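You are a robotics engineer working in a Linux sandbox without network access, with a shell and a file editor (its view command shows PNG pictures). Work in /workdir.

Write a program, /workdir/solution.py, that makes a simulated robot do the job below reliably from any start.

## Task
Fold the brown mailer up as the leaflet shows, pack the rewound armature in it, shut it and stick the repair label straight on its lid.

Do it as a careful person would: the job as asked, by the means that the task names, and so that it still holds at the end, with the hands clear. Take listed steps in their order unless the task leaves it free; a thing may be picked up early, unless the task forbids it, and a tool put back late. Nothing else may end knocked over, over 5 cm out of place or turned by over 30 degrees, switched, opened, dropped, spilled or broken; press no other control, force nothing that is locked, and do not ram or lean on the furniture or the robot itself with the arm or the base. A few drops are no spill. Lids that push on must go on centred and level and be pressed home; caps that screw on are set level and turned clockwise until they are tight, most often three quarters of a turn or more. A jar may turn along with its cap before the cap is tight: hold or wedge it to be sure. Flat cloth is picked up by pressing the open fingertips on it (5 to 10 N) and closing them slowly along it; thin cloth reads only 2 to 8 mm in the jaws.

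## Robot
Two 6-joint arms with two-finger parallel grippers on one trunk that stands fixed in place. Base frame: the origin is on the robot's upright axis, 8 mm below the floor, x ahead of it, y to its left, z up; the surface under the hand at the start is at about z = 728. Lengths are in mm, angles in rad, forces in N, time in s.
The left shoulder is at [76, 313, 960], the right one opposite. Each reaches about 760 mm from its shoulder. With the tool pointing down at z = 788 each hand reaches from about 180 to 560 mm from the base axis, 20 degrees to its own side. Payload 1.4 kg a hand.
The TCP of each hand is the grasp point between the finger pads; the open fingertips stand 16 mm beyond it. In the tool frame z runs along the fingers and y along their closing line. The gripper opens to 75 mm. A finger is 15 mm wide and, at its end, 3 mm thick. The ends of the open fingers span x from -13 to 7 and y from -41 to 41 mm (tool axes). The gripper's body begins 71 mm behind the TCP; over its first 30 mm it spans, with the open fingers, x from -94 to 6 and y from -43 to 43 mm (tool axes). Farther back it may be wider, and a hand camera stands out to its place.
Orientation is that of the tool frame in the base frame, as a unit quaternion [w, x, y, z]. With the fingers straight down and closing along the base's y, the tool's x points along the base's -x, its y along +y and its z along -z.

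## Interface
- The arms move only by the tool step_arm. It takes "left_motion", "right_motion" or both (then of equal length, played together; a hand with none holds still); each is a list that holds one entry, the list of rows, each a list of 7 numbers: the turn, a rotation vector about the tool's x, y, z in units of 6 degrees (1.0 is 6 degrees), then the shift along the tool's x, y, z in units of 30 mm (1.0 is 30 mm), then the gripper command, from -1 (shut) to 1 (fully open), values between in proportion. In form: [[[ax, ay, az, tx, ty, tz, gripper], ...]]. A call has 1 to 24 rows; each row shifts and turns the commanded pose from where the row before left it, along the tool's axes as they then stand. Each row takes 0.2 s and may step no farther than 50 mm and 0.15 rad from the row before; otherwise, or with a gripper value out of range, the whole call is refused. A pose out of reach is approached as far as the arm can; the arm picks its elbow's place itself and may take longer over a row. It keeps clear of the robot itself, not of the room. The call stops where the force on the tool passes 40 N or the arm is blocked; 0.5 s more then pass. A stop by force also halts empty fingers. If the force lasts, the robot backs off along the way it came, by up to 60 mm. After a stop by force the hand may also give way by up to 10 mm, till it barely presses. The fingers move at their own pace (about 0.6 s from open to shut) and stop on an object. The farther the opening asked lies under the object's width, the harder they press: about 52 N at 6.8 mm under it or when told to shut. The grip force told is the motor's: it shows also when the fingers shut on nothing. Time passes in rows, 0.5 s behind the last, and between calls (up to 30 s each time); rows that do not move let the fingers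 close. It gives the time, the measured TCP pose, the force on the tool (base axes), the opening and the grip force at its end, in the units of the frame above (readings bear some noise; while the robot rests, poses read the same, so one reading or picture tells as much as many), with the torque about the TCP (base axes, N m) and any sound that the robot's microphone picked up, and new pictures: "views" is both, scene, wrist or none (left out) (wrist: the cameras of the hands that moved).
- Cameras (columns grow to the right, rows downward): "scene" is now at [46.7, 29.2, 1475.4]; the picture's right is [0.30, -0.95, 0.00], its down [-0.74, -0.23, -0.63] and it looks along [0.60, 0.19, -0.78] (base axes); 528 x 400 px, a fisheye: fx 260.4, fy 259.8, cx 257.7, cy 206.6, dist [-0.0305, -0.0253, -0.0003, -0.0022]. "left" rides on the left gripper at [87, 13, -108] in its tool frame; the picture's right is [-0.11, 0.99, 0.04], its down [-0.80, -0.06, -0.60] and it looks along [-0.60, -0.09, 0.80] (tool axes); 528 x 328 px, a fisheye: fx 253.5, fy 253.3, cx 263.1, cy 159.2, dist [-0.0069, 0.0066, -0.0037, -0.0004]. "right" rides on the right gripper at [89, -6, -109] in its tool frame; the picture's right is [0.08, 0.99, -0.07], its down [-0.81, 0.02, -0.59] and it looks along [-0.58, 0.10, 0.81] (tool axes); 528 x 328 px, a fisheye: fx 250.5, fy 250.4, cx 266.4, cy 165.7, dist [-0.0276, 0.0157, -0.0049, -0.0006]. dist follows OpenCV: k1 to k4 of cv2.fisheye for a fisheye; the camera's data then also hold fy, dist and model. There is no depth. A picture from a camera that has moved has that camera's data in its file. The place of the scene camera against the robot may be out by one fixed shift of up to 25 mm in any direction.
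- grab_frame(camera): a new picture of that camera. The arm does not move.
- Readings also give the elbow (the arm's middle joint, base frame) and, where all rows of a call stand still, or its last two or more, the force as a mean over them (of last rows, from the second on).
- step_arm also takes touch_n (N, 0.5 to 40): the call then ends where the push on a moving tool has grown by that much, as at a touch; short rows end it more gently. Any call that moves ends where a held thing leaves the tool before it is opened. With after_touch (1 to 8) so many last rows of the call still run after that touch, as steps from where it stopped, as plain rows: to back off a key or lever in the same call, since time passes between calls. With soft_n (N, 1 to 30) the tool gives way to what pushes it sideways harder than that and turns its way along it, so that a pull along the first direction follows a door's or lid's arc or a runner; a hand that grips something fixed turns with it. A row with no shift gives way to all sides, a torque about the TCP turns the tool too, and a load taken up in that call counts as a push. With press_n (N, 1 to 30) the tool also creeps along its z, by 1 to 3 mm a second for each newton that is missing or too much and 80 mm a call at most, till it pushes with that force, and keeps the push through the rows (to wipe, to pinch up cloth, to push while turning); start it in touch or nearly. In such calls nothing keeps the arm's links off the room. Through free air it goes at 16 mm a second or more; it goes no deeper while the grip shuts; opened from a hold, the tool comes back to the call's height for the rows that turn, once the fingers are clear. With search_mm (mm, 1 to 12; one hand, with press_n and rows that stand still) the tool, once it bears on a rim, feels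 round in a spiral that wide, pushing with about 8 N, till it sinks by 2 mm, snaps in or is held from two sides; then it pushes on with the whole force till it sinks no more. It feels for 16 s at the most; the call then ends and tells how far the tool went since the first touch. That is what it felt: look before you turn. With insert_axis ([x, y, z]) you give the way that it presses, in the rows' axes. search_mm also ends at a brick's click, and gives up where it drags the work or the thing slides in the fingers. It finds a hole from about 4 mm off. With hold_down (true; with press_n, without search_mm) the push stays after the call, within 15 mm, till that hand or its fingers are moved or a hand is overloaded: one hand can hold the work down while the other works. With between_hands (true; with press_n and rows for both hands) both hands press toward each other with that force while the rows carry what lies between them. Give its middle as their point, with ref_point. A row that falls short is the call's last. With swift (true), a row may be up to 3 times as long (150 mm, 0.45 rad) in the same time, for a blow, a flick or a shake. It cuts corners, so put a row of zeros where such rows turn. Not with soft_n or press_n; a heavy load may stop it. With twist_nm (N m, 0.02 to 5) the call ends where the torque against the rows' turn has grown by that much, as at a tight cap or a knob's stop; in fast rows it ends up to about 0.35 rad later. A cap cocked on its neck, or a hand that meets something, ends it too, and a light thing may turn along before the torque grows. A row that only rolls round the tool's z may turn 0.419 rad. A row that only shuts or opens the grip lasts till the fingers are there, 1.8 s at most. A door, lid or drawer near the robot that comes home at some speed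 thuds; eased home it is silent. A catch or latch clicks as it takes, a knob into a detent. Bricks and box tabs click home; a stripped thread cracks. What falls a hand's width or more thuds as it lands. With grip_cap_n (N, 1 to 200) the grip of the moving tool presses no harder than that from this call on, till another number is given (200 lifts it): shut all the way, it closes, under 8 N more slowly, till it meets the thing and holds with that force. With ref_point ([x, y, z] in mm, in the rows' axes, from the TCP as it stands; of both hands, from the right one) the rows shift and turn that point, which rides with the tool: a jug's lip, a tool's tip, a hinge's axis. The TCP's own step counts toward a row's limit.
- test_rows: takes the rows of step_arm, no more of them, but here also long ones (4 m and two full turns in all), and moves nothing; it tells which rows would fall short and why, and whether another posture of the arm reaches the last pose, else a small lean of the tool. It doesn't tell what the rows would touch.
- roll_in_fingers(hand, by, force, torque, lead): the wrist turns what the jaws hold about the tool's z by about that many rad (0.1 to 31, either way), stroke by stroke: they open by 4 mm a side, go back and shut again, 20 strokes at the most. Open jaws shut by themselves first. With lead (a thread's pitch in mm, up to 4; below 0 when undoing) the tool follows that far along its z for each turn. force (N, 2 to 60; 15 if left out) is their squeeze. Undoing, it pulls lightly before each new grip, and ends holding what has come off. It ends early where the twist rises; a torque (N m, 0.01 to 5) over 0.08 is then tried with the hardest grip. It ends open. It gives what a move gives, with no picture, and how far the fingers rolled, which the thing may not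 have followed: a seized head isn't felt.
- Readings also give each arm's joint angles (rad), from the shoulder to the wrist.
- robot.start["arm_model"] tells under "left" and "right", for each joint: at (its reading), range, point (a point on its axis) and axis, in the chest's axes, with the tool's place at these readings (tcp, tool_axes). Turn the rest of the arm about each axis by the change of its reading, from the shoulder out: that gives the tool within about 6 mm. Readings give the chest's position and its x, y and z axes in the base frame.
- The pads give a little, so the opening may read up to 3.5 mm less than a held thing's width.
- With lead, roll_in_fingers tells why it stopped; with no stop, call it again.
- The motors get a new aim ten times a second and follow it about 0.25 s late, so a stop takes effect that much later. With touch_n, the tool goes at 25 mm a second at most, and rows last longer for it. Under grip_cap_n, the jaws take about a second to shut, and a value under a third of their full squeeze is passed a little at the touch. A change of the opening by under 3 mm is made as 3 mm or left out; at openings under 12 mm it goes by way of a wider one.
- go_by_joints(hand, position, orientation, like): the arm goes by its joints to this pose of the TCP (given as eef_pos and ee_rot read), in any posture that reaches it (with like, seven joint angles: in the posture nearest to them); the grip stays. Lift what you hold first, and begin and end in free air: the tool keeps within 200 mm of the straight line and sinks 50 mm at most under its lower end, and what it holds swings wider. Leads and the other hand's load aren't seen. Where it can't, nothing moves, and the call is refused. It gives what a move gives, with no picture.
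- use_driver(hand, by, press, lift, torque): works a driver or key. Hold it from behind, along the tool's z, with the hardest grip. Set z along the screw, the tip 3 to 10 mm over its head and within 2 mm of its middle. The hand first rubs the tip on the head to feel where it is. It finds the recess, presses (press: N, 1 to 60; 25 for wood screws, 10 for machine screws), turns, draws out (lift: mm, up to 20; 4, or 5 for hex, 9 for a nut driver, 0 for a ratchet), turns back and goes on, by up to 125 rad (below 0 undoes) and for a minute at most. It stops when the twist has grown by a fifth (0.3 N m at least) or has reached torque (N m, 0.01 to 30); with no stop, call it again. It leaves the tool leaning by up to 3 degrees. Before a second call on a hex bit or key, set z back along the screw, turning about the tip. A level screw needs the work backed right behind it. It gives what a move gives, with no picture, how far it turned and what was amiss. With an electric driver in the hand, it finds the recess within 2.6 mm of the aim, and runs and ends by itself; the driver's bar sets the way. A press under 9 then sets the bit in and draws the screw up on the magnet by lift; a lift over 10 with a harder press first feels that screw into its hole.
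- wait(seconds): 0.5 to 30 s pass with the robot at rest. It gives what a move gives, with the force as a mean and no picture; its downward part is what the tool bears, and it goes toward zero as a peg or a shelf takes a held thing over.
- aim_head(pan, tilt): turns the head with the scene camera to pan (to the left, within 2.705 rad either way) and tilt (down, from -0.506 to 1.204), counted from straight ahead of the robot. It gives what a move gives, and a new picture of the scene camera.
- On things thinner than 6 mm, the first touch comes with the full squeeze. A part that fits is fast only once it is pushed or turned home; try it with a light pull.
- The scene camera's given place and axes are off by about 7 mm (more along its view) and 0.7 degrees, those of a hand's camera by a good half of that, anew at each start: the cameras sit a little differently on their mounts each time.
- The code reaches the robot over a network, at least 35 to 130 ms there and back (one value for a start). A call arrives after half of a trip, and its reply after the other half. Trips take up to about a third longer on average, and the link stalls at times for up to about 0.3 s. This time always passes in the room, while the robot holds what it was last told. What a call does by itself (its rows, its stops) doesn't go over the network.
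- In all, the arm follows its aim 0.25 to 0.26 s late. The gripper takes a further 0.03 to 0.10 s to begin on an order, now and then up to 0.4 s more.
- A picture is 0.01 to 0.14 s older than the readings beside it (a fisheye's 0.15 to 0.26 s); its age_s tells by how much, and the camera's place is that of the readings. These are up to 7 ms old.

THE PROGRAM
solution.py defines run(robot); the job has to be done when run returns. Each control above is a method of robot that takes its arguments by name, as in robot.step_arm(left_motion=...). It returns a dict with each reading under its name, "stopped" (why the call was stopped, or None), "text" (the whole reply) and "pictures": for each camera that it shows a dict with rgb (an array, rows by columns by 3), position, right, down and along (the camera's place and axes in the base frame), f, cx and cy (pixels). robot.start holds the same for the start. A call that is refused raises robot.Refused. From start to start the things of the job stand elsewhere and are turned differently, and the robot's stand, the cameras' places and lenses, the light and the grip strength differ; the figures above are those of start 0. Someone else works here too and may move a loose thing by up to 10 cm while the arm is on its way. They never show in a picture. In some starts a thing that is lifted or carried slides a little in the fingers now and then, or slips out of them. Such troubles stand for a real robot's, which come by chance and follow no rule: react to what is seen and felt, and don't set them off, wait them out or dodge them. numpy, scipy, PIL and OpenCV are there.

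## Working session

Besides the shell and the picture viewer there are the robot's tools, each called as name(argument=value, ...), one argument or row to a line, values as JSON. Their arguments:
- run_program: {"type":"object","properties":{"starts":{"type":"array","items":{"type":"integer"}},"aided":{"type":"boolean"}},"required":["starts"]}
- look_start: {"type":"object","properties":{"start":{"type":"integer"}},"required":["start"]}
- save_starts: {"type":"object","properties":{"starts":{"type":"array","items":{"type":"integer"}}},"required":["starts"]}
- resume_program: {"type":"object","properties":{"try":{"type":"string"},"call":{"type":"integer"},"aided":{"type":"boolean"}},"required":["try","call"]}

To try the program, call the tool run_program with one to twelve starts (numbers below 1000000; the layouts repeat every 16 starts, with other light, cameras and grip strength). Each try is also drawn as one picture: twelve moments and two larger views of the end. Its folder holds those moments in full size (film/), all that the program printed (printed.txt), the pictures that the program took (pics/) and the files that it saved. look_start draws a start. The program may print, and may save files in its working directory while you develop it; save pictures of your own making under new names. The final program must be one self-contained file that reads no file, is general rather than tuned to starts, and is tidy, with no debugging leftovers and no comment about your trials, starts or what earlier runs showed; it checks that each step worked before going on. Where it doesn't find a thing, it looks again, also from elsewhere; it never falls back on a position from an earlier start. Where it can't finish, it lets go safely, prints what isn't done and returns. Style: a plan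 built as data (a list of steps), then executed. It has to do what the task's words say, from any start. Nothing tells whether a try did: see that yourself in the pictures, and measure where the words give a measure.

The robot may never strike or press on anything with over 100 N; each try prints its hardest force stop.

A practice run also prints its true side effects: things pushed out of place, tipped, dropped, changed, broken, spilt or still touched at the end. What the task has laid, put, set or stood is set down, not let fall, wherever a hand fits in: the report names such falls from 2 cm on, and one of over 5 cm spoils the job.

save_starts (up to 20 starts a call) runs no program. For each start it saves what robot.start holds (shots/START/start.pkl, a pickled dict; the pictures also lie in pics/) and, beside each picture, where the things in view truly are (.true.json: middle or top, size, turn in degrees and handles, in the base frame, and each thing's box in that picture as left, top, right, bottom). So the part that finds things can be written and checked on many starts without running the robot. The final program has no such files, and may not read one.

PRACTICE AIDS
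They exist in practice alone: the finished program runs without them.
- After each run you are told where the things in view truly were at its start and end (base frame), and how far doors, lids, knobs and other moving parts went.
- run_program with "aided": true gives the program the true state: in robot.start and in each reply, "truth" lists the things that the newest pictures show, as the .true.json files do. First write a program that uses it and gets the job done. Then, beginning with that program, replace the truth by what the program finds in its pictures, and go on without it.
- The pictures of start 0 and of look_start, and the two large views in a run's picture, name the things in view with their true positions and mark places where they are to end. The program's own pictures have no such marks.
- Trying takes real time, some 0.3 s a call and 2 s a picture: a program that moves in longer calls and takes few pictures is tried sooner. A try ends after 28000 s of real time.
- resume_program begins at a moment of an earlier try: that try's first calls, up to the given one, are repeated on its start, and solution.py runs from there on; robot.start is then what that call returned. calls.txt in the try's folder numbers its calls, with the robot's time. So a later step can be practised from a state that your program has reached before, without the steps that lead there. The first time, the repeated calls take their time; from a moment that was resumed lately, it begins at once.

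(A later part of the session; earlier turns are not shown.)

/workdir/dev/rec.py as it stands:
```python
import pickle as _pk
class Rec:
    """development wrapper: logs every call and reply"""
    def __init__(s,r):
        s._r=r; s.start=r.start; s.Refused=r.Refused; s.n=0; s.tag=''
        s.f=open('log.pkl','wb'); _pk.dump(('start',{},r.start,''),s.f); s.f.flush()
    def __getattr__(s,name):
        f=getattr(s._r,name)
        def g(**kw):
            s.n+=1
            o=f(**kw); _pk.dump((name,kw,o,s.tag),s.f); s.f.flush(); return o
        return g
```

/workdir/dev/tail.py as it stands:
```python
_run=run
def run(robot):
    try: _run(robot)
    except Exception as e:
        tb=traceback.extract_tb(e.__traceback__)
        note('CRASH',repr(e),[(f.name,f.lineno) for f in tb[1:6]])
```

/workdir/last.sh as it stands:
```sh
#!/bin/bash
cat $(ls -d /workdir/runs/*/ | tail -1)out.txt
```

resume_program(
  try="038_start7",
  call=187,
  aided=true,
)

```text
start 7: the program ran to its end; ended at 249 s after 53 calls; force stops 0; side effects: post box front is still touched; picture: runs/044_start7/film.png
truly, at the start (base frame, mm): brown mailer middle [335.0, 4.0, 724.0], turned -75.0 degrees; rewound armature middle [213.0, 337.0, 741.0], turned 52.0 degrees; brown mailer inside top [339.0, 5.0, 726.0], turned -75.0 degrees; repair label middle [413.0, -435.0, 798.0], turned -54.0 degrees; brown mailer left back ear middle [378.0, 134.0, 724.0], turned to 0.0 degrees (shut 90.0, open 0.0); brown mailer left outer wall middle [302.0, 128.0, 724.0], turned to -0.0 degrees (shut 90.0, open 0.0); brown mailer left wall top middle [294.0, 160.0, 724.0], turned to -0.0 degrees (shut 90.0, open 0.0); brown mailer left lid wing middle [453.0,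 147.0, 724.0], turned to 0.0 degrees (shut 90.0, open 0.0); brown mailer left inner wall middle [286.0, 191.0, 724.0], turned to -0.0 degrees (shut 90.0, open 0.0); brown mailer back wall middle [408.0, 24.0, 724.0], turned to -0.0 degrees (shut 90.0, open 0.0); brown mailer right inner wall middle [383.0, -182.0, 724.0], turned to -0.0 degrees (shut 90.0, open 0.0); brown mailer left front ear middle [234.0, 97.0, 724.0], turned to -0.0 degrees (shut 90.0, open 0.0); brown mailer right wall top middle [375.0, -151.0, 724.0], turned to -0.0 degrees (shut 90.0, open 0.0); brown mailer lid middle [480.0, 42.0, 724.0], turned to -0.0 degrees (shut 90.0, open 0.0); brown mailer right outer wall middle [367.0, -119.0, 724.0], turned to -0.0 degrees (shut 90.0, open 0.0); brown mailer right front ear middle [292.0, -126.0, 724.0], turned to -0.0 degrees (shut 90.0, open 0.0)
truly, at the end (base frame, mm): brown mailer middle [396.0, 18.0, 724.0], turned -83.0 degrees; rewound armature middle [213.0, 337.0, 741.0], turned 52.0 degrees; brown mailer inside top [400.0, 19.0, 726.0], turned -83.0 degrees; brown mailer right inner wall middle [408.0, -73.0, 756.0], turned to 102.9 degrees (shut 90.0, open 0.0); brown mailer right outer wall middle [409.0, -80.0, 754.0], turned to 89.7 degrees (shut 90.0, open 0.0); brown mailer right front ear middle [383.0, -79.0, 752.0], turned to 89.9 degrees (shut 90.0, open 0.0); brown mailer right wall top middle [409.0, -76.0, 784.0], turned to 76.2 degrees (shut 90.0, open 0.0); brown mailer front wall middle [351.0, 12.0, 754.0], turned to 91.1 degrees (shut 90.0, open 0.0); brown mailer right back ear middle [444.0, -72.0, 757.0], turned to 89.3 degrees (shut 90.0, open 0.0); brown mailer left front ear middle [359.0, 106.0, 752.0],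 turned to 97.0 degrees (shut 90.0, open 0.0); brown mailer left back ear middle [420.0, 118.0, 757.0], turned to 85.5 degrees (shut 90.0, open 0.0); brown mailer left outer wall middle [380.0, 145.0, 725.0], turned to 0.9 degrees (shut 90.0, open 0.0); brown mailer right lid wing middle [487.0, -79.0, 823.0], turned to 0.5 degrees (shut 90.0, open 0.0); brown mailer back wall middle [452.0, 25.0, 753.0], turned to 72.3 degrees (shut 90.0, open 0.0); brown mailer left wall top middle [376.0, 178.0, 726.0], turned to 0.0 degrees (shut 90.0, open 0.0); brown mailer lid middle [474.0, 28.0, 824.0], turned to 0.3 degrees (shut 90.0, open 0.0)
truly, parts that move: brown mailer left back ear turns from 90 (shut) to 0 (open) degrees: 0 at the start, 0 to 85.5 on the way, 85.5 at the end; brown mailer left outer wall turns from 90 (shut) to 0 (open) degrees: -0 at the start, -0 to 2.6 on the way, 0.9 at the end; brown mailer left wall top turns from 90 (shut) to 0 (open) degrees: -0 at the start, -0.2 to -0 on the way, 0 at the end; brown mailer left lid wing turns from 90 (shut) to 0 (open) degrees: 0 at the start, 0 to 0.9 on the way, 0.9 at the end; brown mailer left inner wall turns from 90 (shut) to 0 (open) degrees: -0 at the start, -0.3 to -0 on the way, -0.3 at the end; brown mailer back wall turns from 90 (shut) to 0 (open) degrees: -0 at the start, -0 to 73.2 on the way, 72.3 at the end; brown mailer right inner wall turns from 90 (shut) to 0 (open) degrees: -0 at the start, -0 to 103.9 on the way, 102.9 at the end; brown mailer left front ear turns from 90 (shut) to 0 (open) degrees: -0 at the start, -0 to 97 on the way, 97 at the end
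```

```bash
cd /workdir && ./last.sh
```

```text
l [-39.2 -46.9 24.2] F[0.8 -0.3 -12.5] 2.3
#199 B=72 F=89 Lbe=85 Lfe=97 Rbe=84 Rfe=100 box=(399, 7, 724, -83, 0)
MARK x6 199
#203 Lo=2 box=(398, 10, 733, -83, 6)
r [217.6 -5.8 0.8] F[-0. 0.5 0.2]
r [190.6 -5.9 61.7] F[0. -0. 2.]
#208 F=91 Lo=0 Ri=8 Ro=25 Rt=9 box=(396, 18, 724, -83, 0)
r [104.9 -10.5 72.9] F[-3.4 0.6 -3. ] 59.7
#212 Rbe=91 Ri=12 Ro=90 Rt=20
r [85. -7.7 63.8] F[-3.3 1.6 -3.6] 52.4
#216 Rt=52
r [80.4 -6.8 51. ] F[-0.6 0.3 -2.8] 55.5
#220 Rt=77
r [82.4 -4. 32.4] F[-0. 0.2 -3.1] 38.4
#224 Rbe=89 Ri=46 Rt=86
r [87.4 -3.3 27.4] F[0.1 0.2 -2.8] 27.4
#228 Rfe=97 Ri=63 Rt=88
r [92.5 -3.2 26.7] F[0.7 1.1 -3.3] 14.1
#232 Rfe=94 Ri=100 Rt=71
r [95.3 -2.7 25.6] F[0.3 0.8 -2.7] 9.9
#236 Rfe=89 Ri=103 Rt=76
#240 
MARK x7 240
```

```bash
cd /workdir && ls && cat build.sh last.sh
```

```text
__pycache__
build.sh
cal
dev
exp
last.sh
pics
runs
shots
solution.py
src
start0
tmp
#!/bin/bash
# build.sh exp.py : development solution
cd /workdir; cat src/[a-y]_*.py dev/rec.py dev/devtools.py "$@" dev/tail.py > solution.py; python3 -m py_compile solution.py
cat src/[a-y]_*.py dev/rec.py dev/devtools.py > dev/core.py
#!/bin/bash
cat $(ls -d /workdir/runs/*/ | tail -1)out.txt
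```

```bash
cd /workdir && cat src/a_base.py src/b_arm.py
```

```text
"""Fold a roll-end mailer, pack an armature in it, shut it and label its lid.

Lengths are in mm, forces in N; angles are in degrees unless they are joint angles or rotation vectors.
The mailer's own frame has its origin on the bench under the middle of its floor, x along its length,
y toward the lid and z up.
"""
import math
import re
from collections import namedtuple

import cv2
import numpy as np
from scipy import ndimage
from scipy.optimize import least_squares

X, Y, Z = np.eye(3)
ZERO = np.zeros(3)


class Trouble(Exception):
    """A step did not work."""


# ---------------------------------------------------------------- geometry

def vec(*values):
    return np.array(values, float)


def norm(v):
    return float(np.linalg.norm(v))


def unit(v):
    return np.asarray(v, float) / norm(v)


def sin(degrees):
    return math.sin(math.radians(degrees))


def cos(degrees):
    return math.cos(math.radians(degrees))


def bearing(v):
    return math.degrees(math.atan2(v[1], v[0]))


def wrap(degrees, period=360.0):
    return (degrees + period / 2) % period - period / 2


def rotation(rotvec):
    return cv2.Rodrigues(np.asarray(rotvec, float))[0]


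def rotvec(matrix):
    """Rotation vector of a matrix, exact also for very small turns."""
    half = vec(matrix[2, 1] - matrix[1, 2], matrix[0, 2] - matrix[2, 0], matrix[1, 0] - matrix[0, 1]) / 2
    sine, cosine = norm(half), (np.trace(matrix) - 1) / 2
    if cosine < -0.9:
        return cv2.Rodrigues(np.ascontiguousarray(matrix))[0].ravel()
    return half * math.atan2(sine, cosine) / sine if sine > 1e-12 else half


def turn(axis, degrees):
    return rotation(unit(axis) * math.radians(degrees))


class Pose:
    """A frame: its origin p and its axes, the columns of R."""

    def __init__(self, p=ZERO, R=np.eye(3)):
        self.p, self.R = np.array(p, float), np.array(R, float)

    def __call__(self, points):
        return np.asarray(points, float) @ self.R.T + self.p

    def __mul__(self, other):
        return Pose(self(other.p), self.R @ other.R)

    def inverse(self):
        return Pose(-self.R.T @ self.p, self.R.T)

    def nudged(self, twist):
        """Turned about its origin by twist[:3] and shifted by twist[3:]."""
        return Pose(self.p + twist[3:], rotation(twist[:3]) @ self.R)

    def twist_to(self, other):
        return np.r_[rotvec(other.R @ self.R.T), other.p - self.p]

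    def toward(self, other, share):
        return self.nudged(share * self.twist_to(other))

    @property
    def yaw(self):
        return bearing(self.R[:, 0])


def flat_pose(x, y, z, yaw):
    return Pose((x, y, z), turn(Z, yaw))


def hinge(point, axis, degrees):
    """The motion of turning about a line."""
    R = turn(axis, degrees)
    return Pose(np.asarray(point, float) - R @ point, R)


# ---------------------------------------------------------------- the arms

TIP = vec(0, 0, 16)                                  # the fingertips, from the TCP
SPRINGS = vec(80, 80, 80, 10, 10, 10) * 1000         # N mm per rad
STICTION = np.radians([0.15, 0.33, 0.25, 0.23, 0.32, 0.2])
ELBOW_BENT = vec(-9, -9, 0.6, -9, -9, -9)            # a straighter arm is too inexact
LINK_MASSES = vec(1.47, 0.98, 0.47, 0.4, 0.6)
# How far each term of an arm's error is expected to be from nothing.
ERROR_TERMS = {
    "zero": vec(0.01, 0.015, 0.015, 0.06, 0.05, 0.05),
    "sag": vec(0.001, 0.002, 0.002, 0.006, 0.006, 0.006),
    "play": vec(0.001, 0.001, 0.001, 0.003, 0.003, 0.004),
    "shift": vec(15, 15, 15),
    "stand": vec(0.008, 0.008, 0.004, 3, 3, 3),
    "camera": vec(0.006, 0.006, 0.006, 3, 3, 3),
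}

# Where the fingertips are to be, the force that they are to exert there, their opening, and a torque (N mm).
Aim = namedtuple("Aim", "pose force gap torque", defaults=(ZERO, None, ZERO))


def between(a, b, share):
    return Aim(a.pose.toward(b.pose, share), *(u + share * (v - u) for u, v in zip(a[1:], b[1:])))


class Arm:
    """Kinematics of one arm, with the errors between its readings and where it truly is."""

    def __init__(self, name, start):
        model = start["arm_model"][name]
        used = [i for i, (low, high) in enumerate(model["range"]) if high > low]
        chest = vec(*start["chest position"])
        self.name, self.used = name, used
        self.side = 1 if name == "left" else -1
        self.rest = vec(*model["at"])[used]
        self.low, self.high = np.array(model["range"])[used].T
        self.points = np.array(model["point"])[used] + chest
        self.axes = np.array([unit(model["axis"][i]) for i in used])
        u, _, v = np.linalg.svd(np.array(model["tool_axes"]).T)
        self.tool = Pose(model["tcp"] + chest, u @ v) * Pose(TIP)
        self.errors = {key: 0 * spread for key, spread in ERROR_TERMS.items()}
        self.q = self.rest.copy()
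        self.read(start)
        self.command = self.reading
        self.aim = Aim(self.pose, ZERO, 75.0)
        self.aim_q = self.q.copy()
        self.lead = np.zeros(6)
        self.trim = np.zeros(6)

    def chain(self, q):
        """Joint points, joint axes and the fingertips' pose by the maker's model."""
        R, t, points, axes = np.eye(3), ZERO, [], []
        for point, axis, angle in zip(self.points, self.axes, q - self.rest):
            points.append(R @ point + t)
            axes.append(R @ axis)
            R = R @ rotation(axis * angle)
            t = points[-1] - R @ point
        return np.array(points), np.array(axes), Pose(t, R) * self.tool

    def jacobian(self, q):
        points, axes, tip = self.chain(q)
        return np.c_[axes, np.cross(axes, tip.p - points)].T

    def posture(self, q):
        """What the errors depend on: gravity's torque on each joint and the joints' rates per shift of the tool."""
        points, axes, tip = self.chain(q)
        middles = np.vstack([(points[1:4] + points[2:5]) / 2, points[5], tip((-40, 0, -96))])
        moments = np.array([LINK_MASSES[max(j - 1, 0):] @ (middles[max(j - 1, 0):] - points[j]) for j in range(6)])
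        torque = 0.00981 * (axes[:, 1] * moments[:, 0] - axes[:, 0] * moments[:, 1])
        return torque, np.linalg.pinv(np.c_[axes, np.cross(axes, tip.p - points)].T)[:, 3:]

    def true_pose(self, q, errors=None, posture=None):
        """Where the fingertips truly are at the joint readings q."""
        e = errors or self.errors
        torque, rates = posture or self.posture(q)
        tip = self.chain(q + e["zero"] + e["sag"] * torque + e["play"] * np.tanh(torque / 0.05))[2]
        # The shift fades where the arm is nearly stretched.
        shift = e["shift"] * min(1.0, 0.1 / (np.abs(rates @ e["shift"]).max() + 1e-9))
        lean = rotation(e["stand"][:3])
        return Pose(self.points[0] + lean @ (tip.p - self.points[0]) + e["stand"][3:] + shift, lean @ tip.R)

    def solve(self, pose, q, true=True):
        """Joint readings near q that give the pose, and whether they do. Out of reach, the tool leans."""
        weights = vec(40, 40, 40, 1, 1, 1)
        low, high = (np.maximum(self.low + 0.04, ELBOW_BENT), self.high - 0.04) if true else (-9.0, 9.0)
        for _ in range(40):
            twist = (self.true_pose(q) if true else self.chain(q)[2]).twist_to(pose)
            if norm(twist * weights) < 0.005:
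                break
            J = self.jacobian(q) * weights[:, None]
            for _ in range(3):
                step = np.linalg.solve(J.T @ J + 4 * np.eye(6), J.T @ (twist * weights))
                J[:, ((q <= low) & (step < 0)) | ((q >= high) & (step > 0))] = 0
            last, q = q, np.clip(q + step * min(1.0, 0.3 / np.abs(step).max()), low, high)
            if np.abs(q - last).max() < 1e-5:
                break
        return q, norm(twist[:3]) < 0.01 and norm(twist[3:]) < 1.0

    def read(self, reply):
        w, *xyz = reply[self.name + "_ee_rot"]
        R = rotation(unit(xyz) * 2 * math.atan2(norm(xyz), w))
        self.reading = Pose(reply[self.name + "_eef_pos"], R) * Pose(TIP)
        self.q = self.solve(self.reading, vec(*reply[self.name + "_joint angles"])[self.used], true=False)[0]
        self.gap = reply[self.name + "_grip_width"]
        self.pose = self.true_pose(self.q)

    def push(self):
        """The force that the joints' springs put on the fingertips."""
        strain = self.solve(self.command, self.q, true=False)[0] - self.q
        levers = self.jacobian(self.q)[3:].T / SPRINGS[:, None]
        return np.linalg.lstsq(levers, strain, rcond=None)[0]

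    def row_to(self, aim):
        """Make aim the arm's aim; gives the row that commands it."""
        q, reached = self.solve(aim.pose, self.aim_q)
        if not reached:
            unreached(self, aim, q)
        self.lead = np.clip(self.lead + 2 * (q - self.aim_q), -STICTION, STICTION)
        self.trim = self.trim * math.exp(-norm(q - self.aim_q) / 0.15)
        self.aim, self.aim_q = aim, q
        strained = q + self.lead + self.trim + self.jacobian(q).T @ np.r_[aim.torque, aim.force] / SPRINGS
        step = self.command.inverse() * self.chain(np.clip(strained, self.low + 0.01, self.high - 0.01))[2]
        step = Pose(TIP) * step * Pose(-TIP)
        spin = rotvec(step.R)
        share = min(1.0, 0.149 / (norm(spin) + 1e-9), 49.5 / (norm(step.p) + 1e-9))
        self.command = self.command * Pose(-TIP) * Pose(share * step.p, rotation(share * spin)) * Pose(TIP)
        return [float(v) for v in (*(share * spin / math.radians(6)), *(share * step.p / 30), aim.gap / 37.5 - 1)]


class Rig:
    """Both arms, moved by aims."""

    def __init__(self, robot):
        self.robot = robot
        self.left, self.right = self.arms = [Arm(name, robot.start) for name in ("left", "right")]
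        self.heard = ""

    def take(self, reply):
        for arm in self.arms:
            arm.read(reply)
        self.heard += reply["text"]
        return reply

    def move(self, aims, speed=150.0, pause=0, **options):
        """Take each arm through its list of aims; the lists are played together."""
        aims = {arm: [path] if isinstance(path, Aim) else list(path) for arm, path in aims.items()}
        last = {arm: arm.aim for arm in aims}
        steps = []
        for k in range(max(map(len, aims.values()))):
            goal = {arm: path[min(k, len(path) - 1)] for arm, path in aims.items()}
            goal = {arm: aim._replace(gap=last[arm].gap) if aim.gap is None else aim for arm, aim in goal.items()}
            count = max(self.rows_between(last[arm], goal[arm], speed) for arm in aims)
            for share in np.arange(1, count + 1) / count:
                steps.append({arm: between(last[arm], aim, share) for arm, aim in goal.items()})
            last = goal
        steps += [last] * pause
        while steps:
            rows = {arm.name + "_motion": [[arm.row_to(step[arm]) for step in steps[:24]]] for arm in steps[0]}
            reply = self.take(self.robot.step_arm(**rows, **options))
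            if not reply["stopped"] and "short by" not in reply["text"]:
                steps = steps[24:]
                continue
            note("STOPPED", reply["stopped"], [l for l in reply["text"].split("\n") if "short by" in l])
            kept = {arm: arm.aim for arm in self.arms}
            for arm in self.arms:
                self.rebase(arm)
            # A flap that springs away from the closing jaws is reported like a lost load.
            sprung = re.search(r"row (\d+).*left the tool", reply["stopped"] or "")
            if not sprung:
                raise Trouble("an arm was stopped on its way")
            steps = [{**kept, **step} for step in steps[int(sprung.group(1)):] or [last]]

    @staticmethod
    def rows_between(a, b, speed):
        twist = a.pose.twist_to(b.pose)
        way = max(norm(twist[3:]), 240 * norm(twist[:3]), abs(b.gap - a.gap))
        return max(1, math.ceil(way / (0.2 * speed)), math.ceil(norm(b.force - a.force) / 3))

    @staticmethod
    def rebase(arm):
        """After a stop the command lies where the tool got to."""
        arm.command, arm.aim_q = arm.reading, arm.q.copy()
        arm.aim = Aim(arm.pose, ZERO, arm.aim.gap)
        arm.lead, arm.trim = np.zeros(6), np.zeros(6)

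    def jump(self, arm, pose):
        """Go by the joints through free air; the command is then known exactly."""
        q, _ = arm.solve(pose, vec(0, 0.5, 1.5, 1.0, 1.57, 0))
        command = arm.chain(q)[2]
        spin = rotvec(command.R)
        quaternion = [math.cos(norm(spin) / 2), *(unit(spin) * math.sin(norm(spin) / 2))]
        like = np.zeros(7)
        like[arm.used] = q
        self.take(self.robot.go_by_joints(hand=arm.name, position=command(-TIP).tolist(),
                                          orientation=[float(v) for v in quaternion], like=like.tolist()))
        self.rebase(arm)
        arm.command, arm.aim_q, arm.aim = command, q, arm.aim._replace(pose=pose)

    def settle(self, *arms, within=0.8, tries=4):
        """In free air, trim the commands until the fingertips are at their aims."""
        for _ in range(tries):
            off = [arm for arm in arms if norm(arm.pose.p - arm.aim.pose.p) > within]
            if not off:
                return
            for arm in off:
                arm.trim = np.clip(arm.trim + 0.7 * (arm.aim_q - arm.q), -0.03, 0.03)
            self.move({arm: arm.aim for arm in off})


def hand(heading, pitch=0.0, roll=0.0):
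    """Axes of a hand that points down. Its camera looks toward heading; pitch swings the fingertips
    forward, roll swings them to the left."""
    return turn(Z, heading) @ turn(X, roll) @ turn(Y, -pitch) @ np.diag([-1.0, 1.0, -1.0])
```

```bash
cd /workdir && cat src/c_mailer.py src/d_vision.py; ls src dev exp cal
```

```text
# ---------------------------------------------------------------- the mailer

CARD = 3.0                                           # thickness
FRONT_Y, BACK_Y, LID_Y, TUCK_Y, END_Y = -46.4, 46.4, 105.4, 195.2, 247.4
WING_X, EAR_X, OUTER_X, TOP_X, INNER_X, END_X = 87.0, 95.0, 98.2, 157.3, 164.0, 221.5
WALL = 58.5                                          # from a wall's crease to its upper edge

# A panel hangs on its parent by a crease through point along axis. Its outline runs clockwise in the flat blank.
Panel = namedtuple("Panel", "parent point axis outline")


def mirrored(outline):
    return [(-x, y) for x, y in reversed(outline)]


def make_panels():
    def whole(half):
        return half + mirrored(half)

    panels = {
        "floor": Panel(None, (0, 0), X, whole([(OUTER_X, BACK_Y), (OUTER_X, FRONT_Y)])),
        "front": Panel("floor", (0, FRONT_Y), -X,
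                       whole([(EAR_X, FRONT_Y), (EAR_X, -104.8), (11, -104.8), (8, -97.5), (2, -94.3)])),
        "back": Panel("floor", (0, BACK_Y), X, whole([(EAR_X, LID_Y), (EAR_X, BACK_Y)])),
        "lid": Panel("back", (0, LID_Y), X, whole([(WING_X, TUCK_Y), (WING_X, LID_Y)])),
        "tuck": Panel("lid", (0, TUCK_Y), X,
                      whole([(60, END_Y), (69, 245.5), (76, 241), (81, 234), (83, 226), (83, TUCK_Y)])),
    }
    right = {
        "outer": ("floor", OUTER_X, [(OUTER_X, 48), (TOP_X, 48), (TOP_X, -48), (OUTER_X, -48)]),
        "top": ("outer", TOP_X, [(TOP_X, 44), (INNER_X, 44), (INNER_X, -44), (TOP_X, -44)]),
        "inner": ("top", INNER_X, [(INNER_X, 43.8), (END_X, 41.5), (END_X, -41.5), (INNER_X, -43.8)]),
        "front ear": ("front", EAR_X, [(EAR_X, -49.5), (133, -49.5), (136.5, -53), (136.5, -87.5), (111, -102.3),
                                       (EAR_X, -103)]),
        "back ear": ("back", EAR_X, [(EAR_X, 103), (111, 102.3), (136.5, 87.5), (136.5, 53), (133, 49.5),
                                     (EAR_X, 49.5)]),
        "wing": ("lid", WING_X, [(WING_X, 187.5), (137, 171), (137, 146), (129, 134.5), (119, 123.5), (108, 115),
                                 (97, 110), (WING_X, 108)]),
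    }
    for side in (1, -1):
        for name, (parent, x, outline) in right.items():
            panels[name, side] = Panel((parent, side) if parent in right else parent, (side * x, 0), -side * Y,
                                       outline if side > 0 else mirrored(outline))
    return panels


PANELS = make_panels()


def panel_poses(folds):
    """For each panel the motion that takes it from the flat blank to its place; folds holds the creases' angles."""
    poses = {None: Pose()}
    for name, panel in PANELS.items():
        poses[name] = poses[panel.parent] * hinge((*panel.point, CARD / 2), panel.axis, folds.get(name, 0.0))
    del poses[None]
    return poses


def edge_marks(name, step=4.0):
    """Points along a panel's outline in the flat blank, their outward normals, and which lie on a free edge."""
    outline = np.array(PANELS[name].outline, float)
    points, normals = [], []
    for a, b in zip(outline, np.roll(outline, -1, axis=0)):
        count = int(norm(b - a) // step)
        points += [a + (b - a) * (k + 0.5) / count for k in range(count)]
        normals += [unit((a[1] - b[1], b[0] - a[0]))] * count
    points, normals = np.array(points), np.array(normals)
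    free = [all(cv2.pointPolygonTest(np.float32(panel.outline), tuple(map(float, beyond)), False) < 0
                for panel in PANELS.values()) for beyond in points + 4 * normals]
    return np.c_[points, np.full(len(points), CARD / 2)], np.c_[normals, np.zeros(len(points))], np.array(free)


MARKS = {name: edge_marks(name) for name in PANELS}
BLANK_POINTS = np.vstack([points[free] for points, _, free in MARKS.values()])
BLANK_NORMALS = np.vstack([normals[free] for _, normals, free in MARKS.values()])


# ---------------------------------------------------------------- pictures

class View:
    """A picture, and the pose (right, down, along) of the camera that took it."""

    def __init__(self, picture):
        self.rgb = np.ascontiguousarray(picture["rgb"])
        self.smooth = cv2.GaussianBlur(self.rgb.astype(np.float32), (0, 0), 0.6)
        self.focus, self.middle = vec(picture["f"], picture["fy"]), vec(picture["cx"], picture["cy"])
        self.lens = np.r_[np.asarray(picture["dist"])[::-1], 1.0]
        u, _, v = np.linalg.svd(np.c_[picture["right"], picture["down"], picture["along"]])
        self.pose = self.told = Pose(picture["position"], u @ v)

    def project(self, points, pose=None):
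        pose = pose or self.pose
        local = (np.asarray(points, float) - pose.p) @ pose.R
        across = np.hypot(local[..., 0], local[..., 1]) + 1e-9
        angle = np.arctan2(across, local[..., 2])
        radius = angle * np.polyval(self.lens, np.minimum(angle, 1.3) ** 2)
        return self.middle + self.focus * local[..., :2] * (radius / across)[..., None]

    def rays(self, pixels):
        flat = (np.asarray(pixels, float) - self.middle) / self.focus
        angle = radius = np.linalg.norm(flat, axis=-1, keepdims=True) + 1e-9
        for _ in range(12):
            angle = radius / np.polyval(self.lens, np.minimum(angle, 1.3) ** 2)
        return np.concatenate([flat * np.sin(angle) / radius, np.cos(angle)], axis=-1) @ self.pose.R.T

    def on_level(self, pixels, z):
        rays = self.rays(pixels)
        return self.pose.p + rays * (z - self.pose.p[2]) / rays[..., 2:]

    def sample(self, pixels, image=None):
        pixels = np.asarray(pixels, np.float32)
        return cv2.remap(self.smooth if image is None else image, pixels[..., 0], pixels[..., 1], cv2.INTER_LINEAR)


def redness(colours):
    """Above zero on brown card, below on the green bench."""
    return (colours[..., 0] - colours[..., 1]) / (colours[..., 0] + colours[..., 1] + 10)


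def peak_of(scores):
    """For each row the place of its highest score, between the columns, and whether that is a true peak."""
    best = scores.argmax(axis=1)
    rows, k = np.arange(len(best)), np.clip(best, 1, scores.shape[1] - 2)
    before, at, after = scores[rows, k - 1], scores[rows, k], scores[rows, k + 1]
    return k + np.clip((before - after) / (2 * (before - 2 * at + after) - 1e-9), -0.5, 0.5), k == best


def across_edges(view, pose, points, normals, along):
    """The pixels of edge points and the unit directions in the picture that lead outward across the edge."""
    pixels = view.project(points, pose)
    tangents = view.project(points + along, pose) - pixels
    across = np.c_[-tangents[:, 1], tangents[:, 0]] / (np.linalg.norm(tangents, axis=1, keepdims=True) + 1e-9)
    outward = ((view.project(points + normals, pose) - pixels) * across).sum(axis=1)
    return pixels, across * np.sign(outward)[:, None]


# A camera's pose in the mailer's frame, the weights of a twist away from it, and the share of the outline found.
Sighting = namedtuple("Sighting", "pose weights found")


def sight_blank(view, box, reaches=(25, 15, 8, 4, 3)):
    """Fit the camera's pose to the outline of the flat blank, which is expected at box."""
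    pose = guess = box.inverse() * view.pose
    for reach in reaches:
        # An edge that faces the camera shows down to the bench; any other ends at the card's top.
        facing = ((pose.p - BLANK_POINTS) * BLANK_NORMALS).sum(axis=1) > 0
        points = BLANK_POINTS + np.where(facing, -CARD / 2, CARD / 2)[:, None] * Z
        pixels, across = across_edges(view, pose, points, BLANK_NORMALS, np.cross(BLANK_NORMALS, Z))
        steps = np.arange(-reach - 3, reach + 3.01, 0.5)
        colours = view.sample(pixels[:, None] + steps[None, :, None] * across[:, None])
        red, light, tint = redness(colours), colours.max(axis=2), colours[..., 0] - colours[..., 1]
        card_to_bench = (red[:, :-12] > -0.02) & (red[:, 12:] < -0.06) & (light[:, :-12] > 70) & (light[:, 12:] > 55)
        scores = np.where(card_to_bench, tint[:, 4:-8] - tint[:, 8:-4], 0)
        place, good = peak_of(scores)
        good &= scores.max(axis=1) > 10
        edges = (pixels + (steps[6] + 0.5 * place)[:, None] * across)[good]

        def misses(twist):
            moved = pose.nudged(twist)
            return np.r_[((view.project(points[good], moved) - edges) * across[good]).sum(axis=1),
                         guess.twist_to(moved) / (0.1, 0.1, 0.1, 30, 30, 30)]

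        fit = least_squares(misses, np.zeros(6), loss="cauchy", f_scale=max(0.5, reach / 5),
                            x_scale=(0.01, 0.01, 0.01, 2, 2, 2))
        pose = pose.nudged(fit.x)
    spread = 0.3 * np.linalg.pinv(fit.jac.T @ fit.jac) + np.diag(vec(0.0015, 0.0015, 0.0015, 0.4, 0.4, 0.4) ** 2)
    return Sighting(pose, np.linalg.cholesky(np.linalg.inv(spread)).T, np.sum(abs(fit.fun[:-6]) < 1) / len(points))


# One look at the blank by a hand's camera: the joint readings, the camera's told place on the hand, what it saw.
Shot = namedtuple("Shot", "arm q mount sighting")


def mounted(tip, mount, error):
    return tip * mount.nudged(error)


def calibrate(arms, shots, touches, box, box_spread=(20, 20, 20, 3)):
    """Fit the arms' errors and the blank's pose to the shots, and to touches (arm, q, height) of the fingertips."""
    spreads = np.concatenate(list(ERROR_TERMS.values()))
    cuts = np.cumsum([len(spread) for spread in ERROR_TERMS.values()])[:-1]
    postures = [shot.arm.posture(shot.q) for shot in shots]

    def unpack(x):
        errors = {arm: dict(zip(ERROR_TERMS, np.split(part * spreads, cuts)))
                  for arm, part in zip(arms, np.split(x[4:], len(arms)))}
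        return flat_pose(*(np.r_[box.p, box.yaw] + x[:4] * box_spread)), errors

    def misses(x):
        place, errors = unpack(x)
        out = [x]
        for (arm, q, mount, sighting), posture in zip(shots, postures):
            camera = mounted(arm.true_pose(q, errors[arm], posture), mount, errors[arm]["camera"])
            out.append(sighting.weights @ sighting.pose.twist_to(place.inverse() * camera))
        for arm, q, height in touches:
            out.append([(lowest_point(arm.true_pose(q, errors[arm]))[2] - place.p[2] - height) / 0.3])
        return np.concatenate(out)

    fit = least_squares(misses, np.zeros(4 + len(arms) * len(spreads)), loss="soft_l1", f_scale=2.0, max_nfev=12)
    place, errors = unpack(fit.x)
    for arm in arms:
        arm.errors = errors[arm]
    return place, float(np.sqrt(np.mean(fit.fun[len(fit.x):] ** 2)))


def lowest_point(tip):
    corners = tip([(x, y, 0) for x in (-4, 6) for y in (-3, 3)])
    return corners[corners[:, 2].argmin()]


cal:
7.pkl
ajar.pkl
b45.pkl
b90.pkl
f90.pkl
flat.pkl
front.pkl
side.pkl
tips.pkl
x1.pkl
x2.pkl
x3.pkl
x4.pkl
x5.pkl
x6.pkl
x7.pkl

dev:
cal7.py
core.py
devtools.py
dry.py
fit0.py
geo.py
kin0.py
kin1.py
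kin2.py
kin3.py
kin4.py
kin5.py
lib0.py
mont.py
reach.py
rec.py
stiff.py
tail.py
top16.py

exp:
e1.py
e10.py
e11.py
e12.py
e13.py
e14.py
e15.py
e16.py
e17.py
e18.py
e2.py
e3.py
e4.py
e5.py
e6.py
e7.py
e8.py
e9.py

src:
a_base.py
b_arm.py
c_mailer.py
d_vision.py
```

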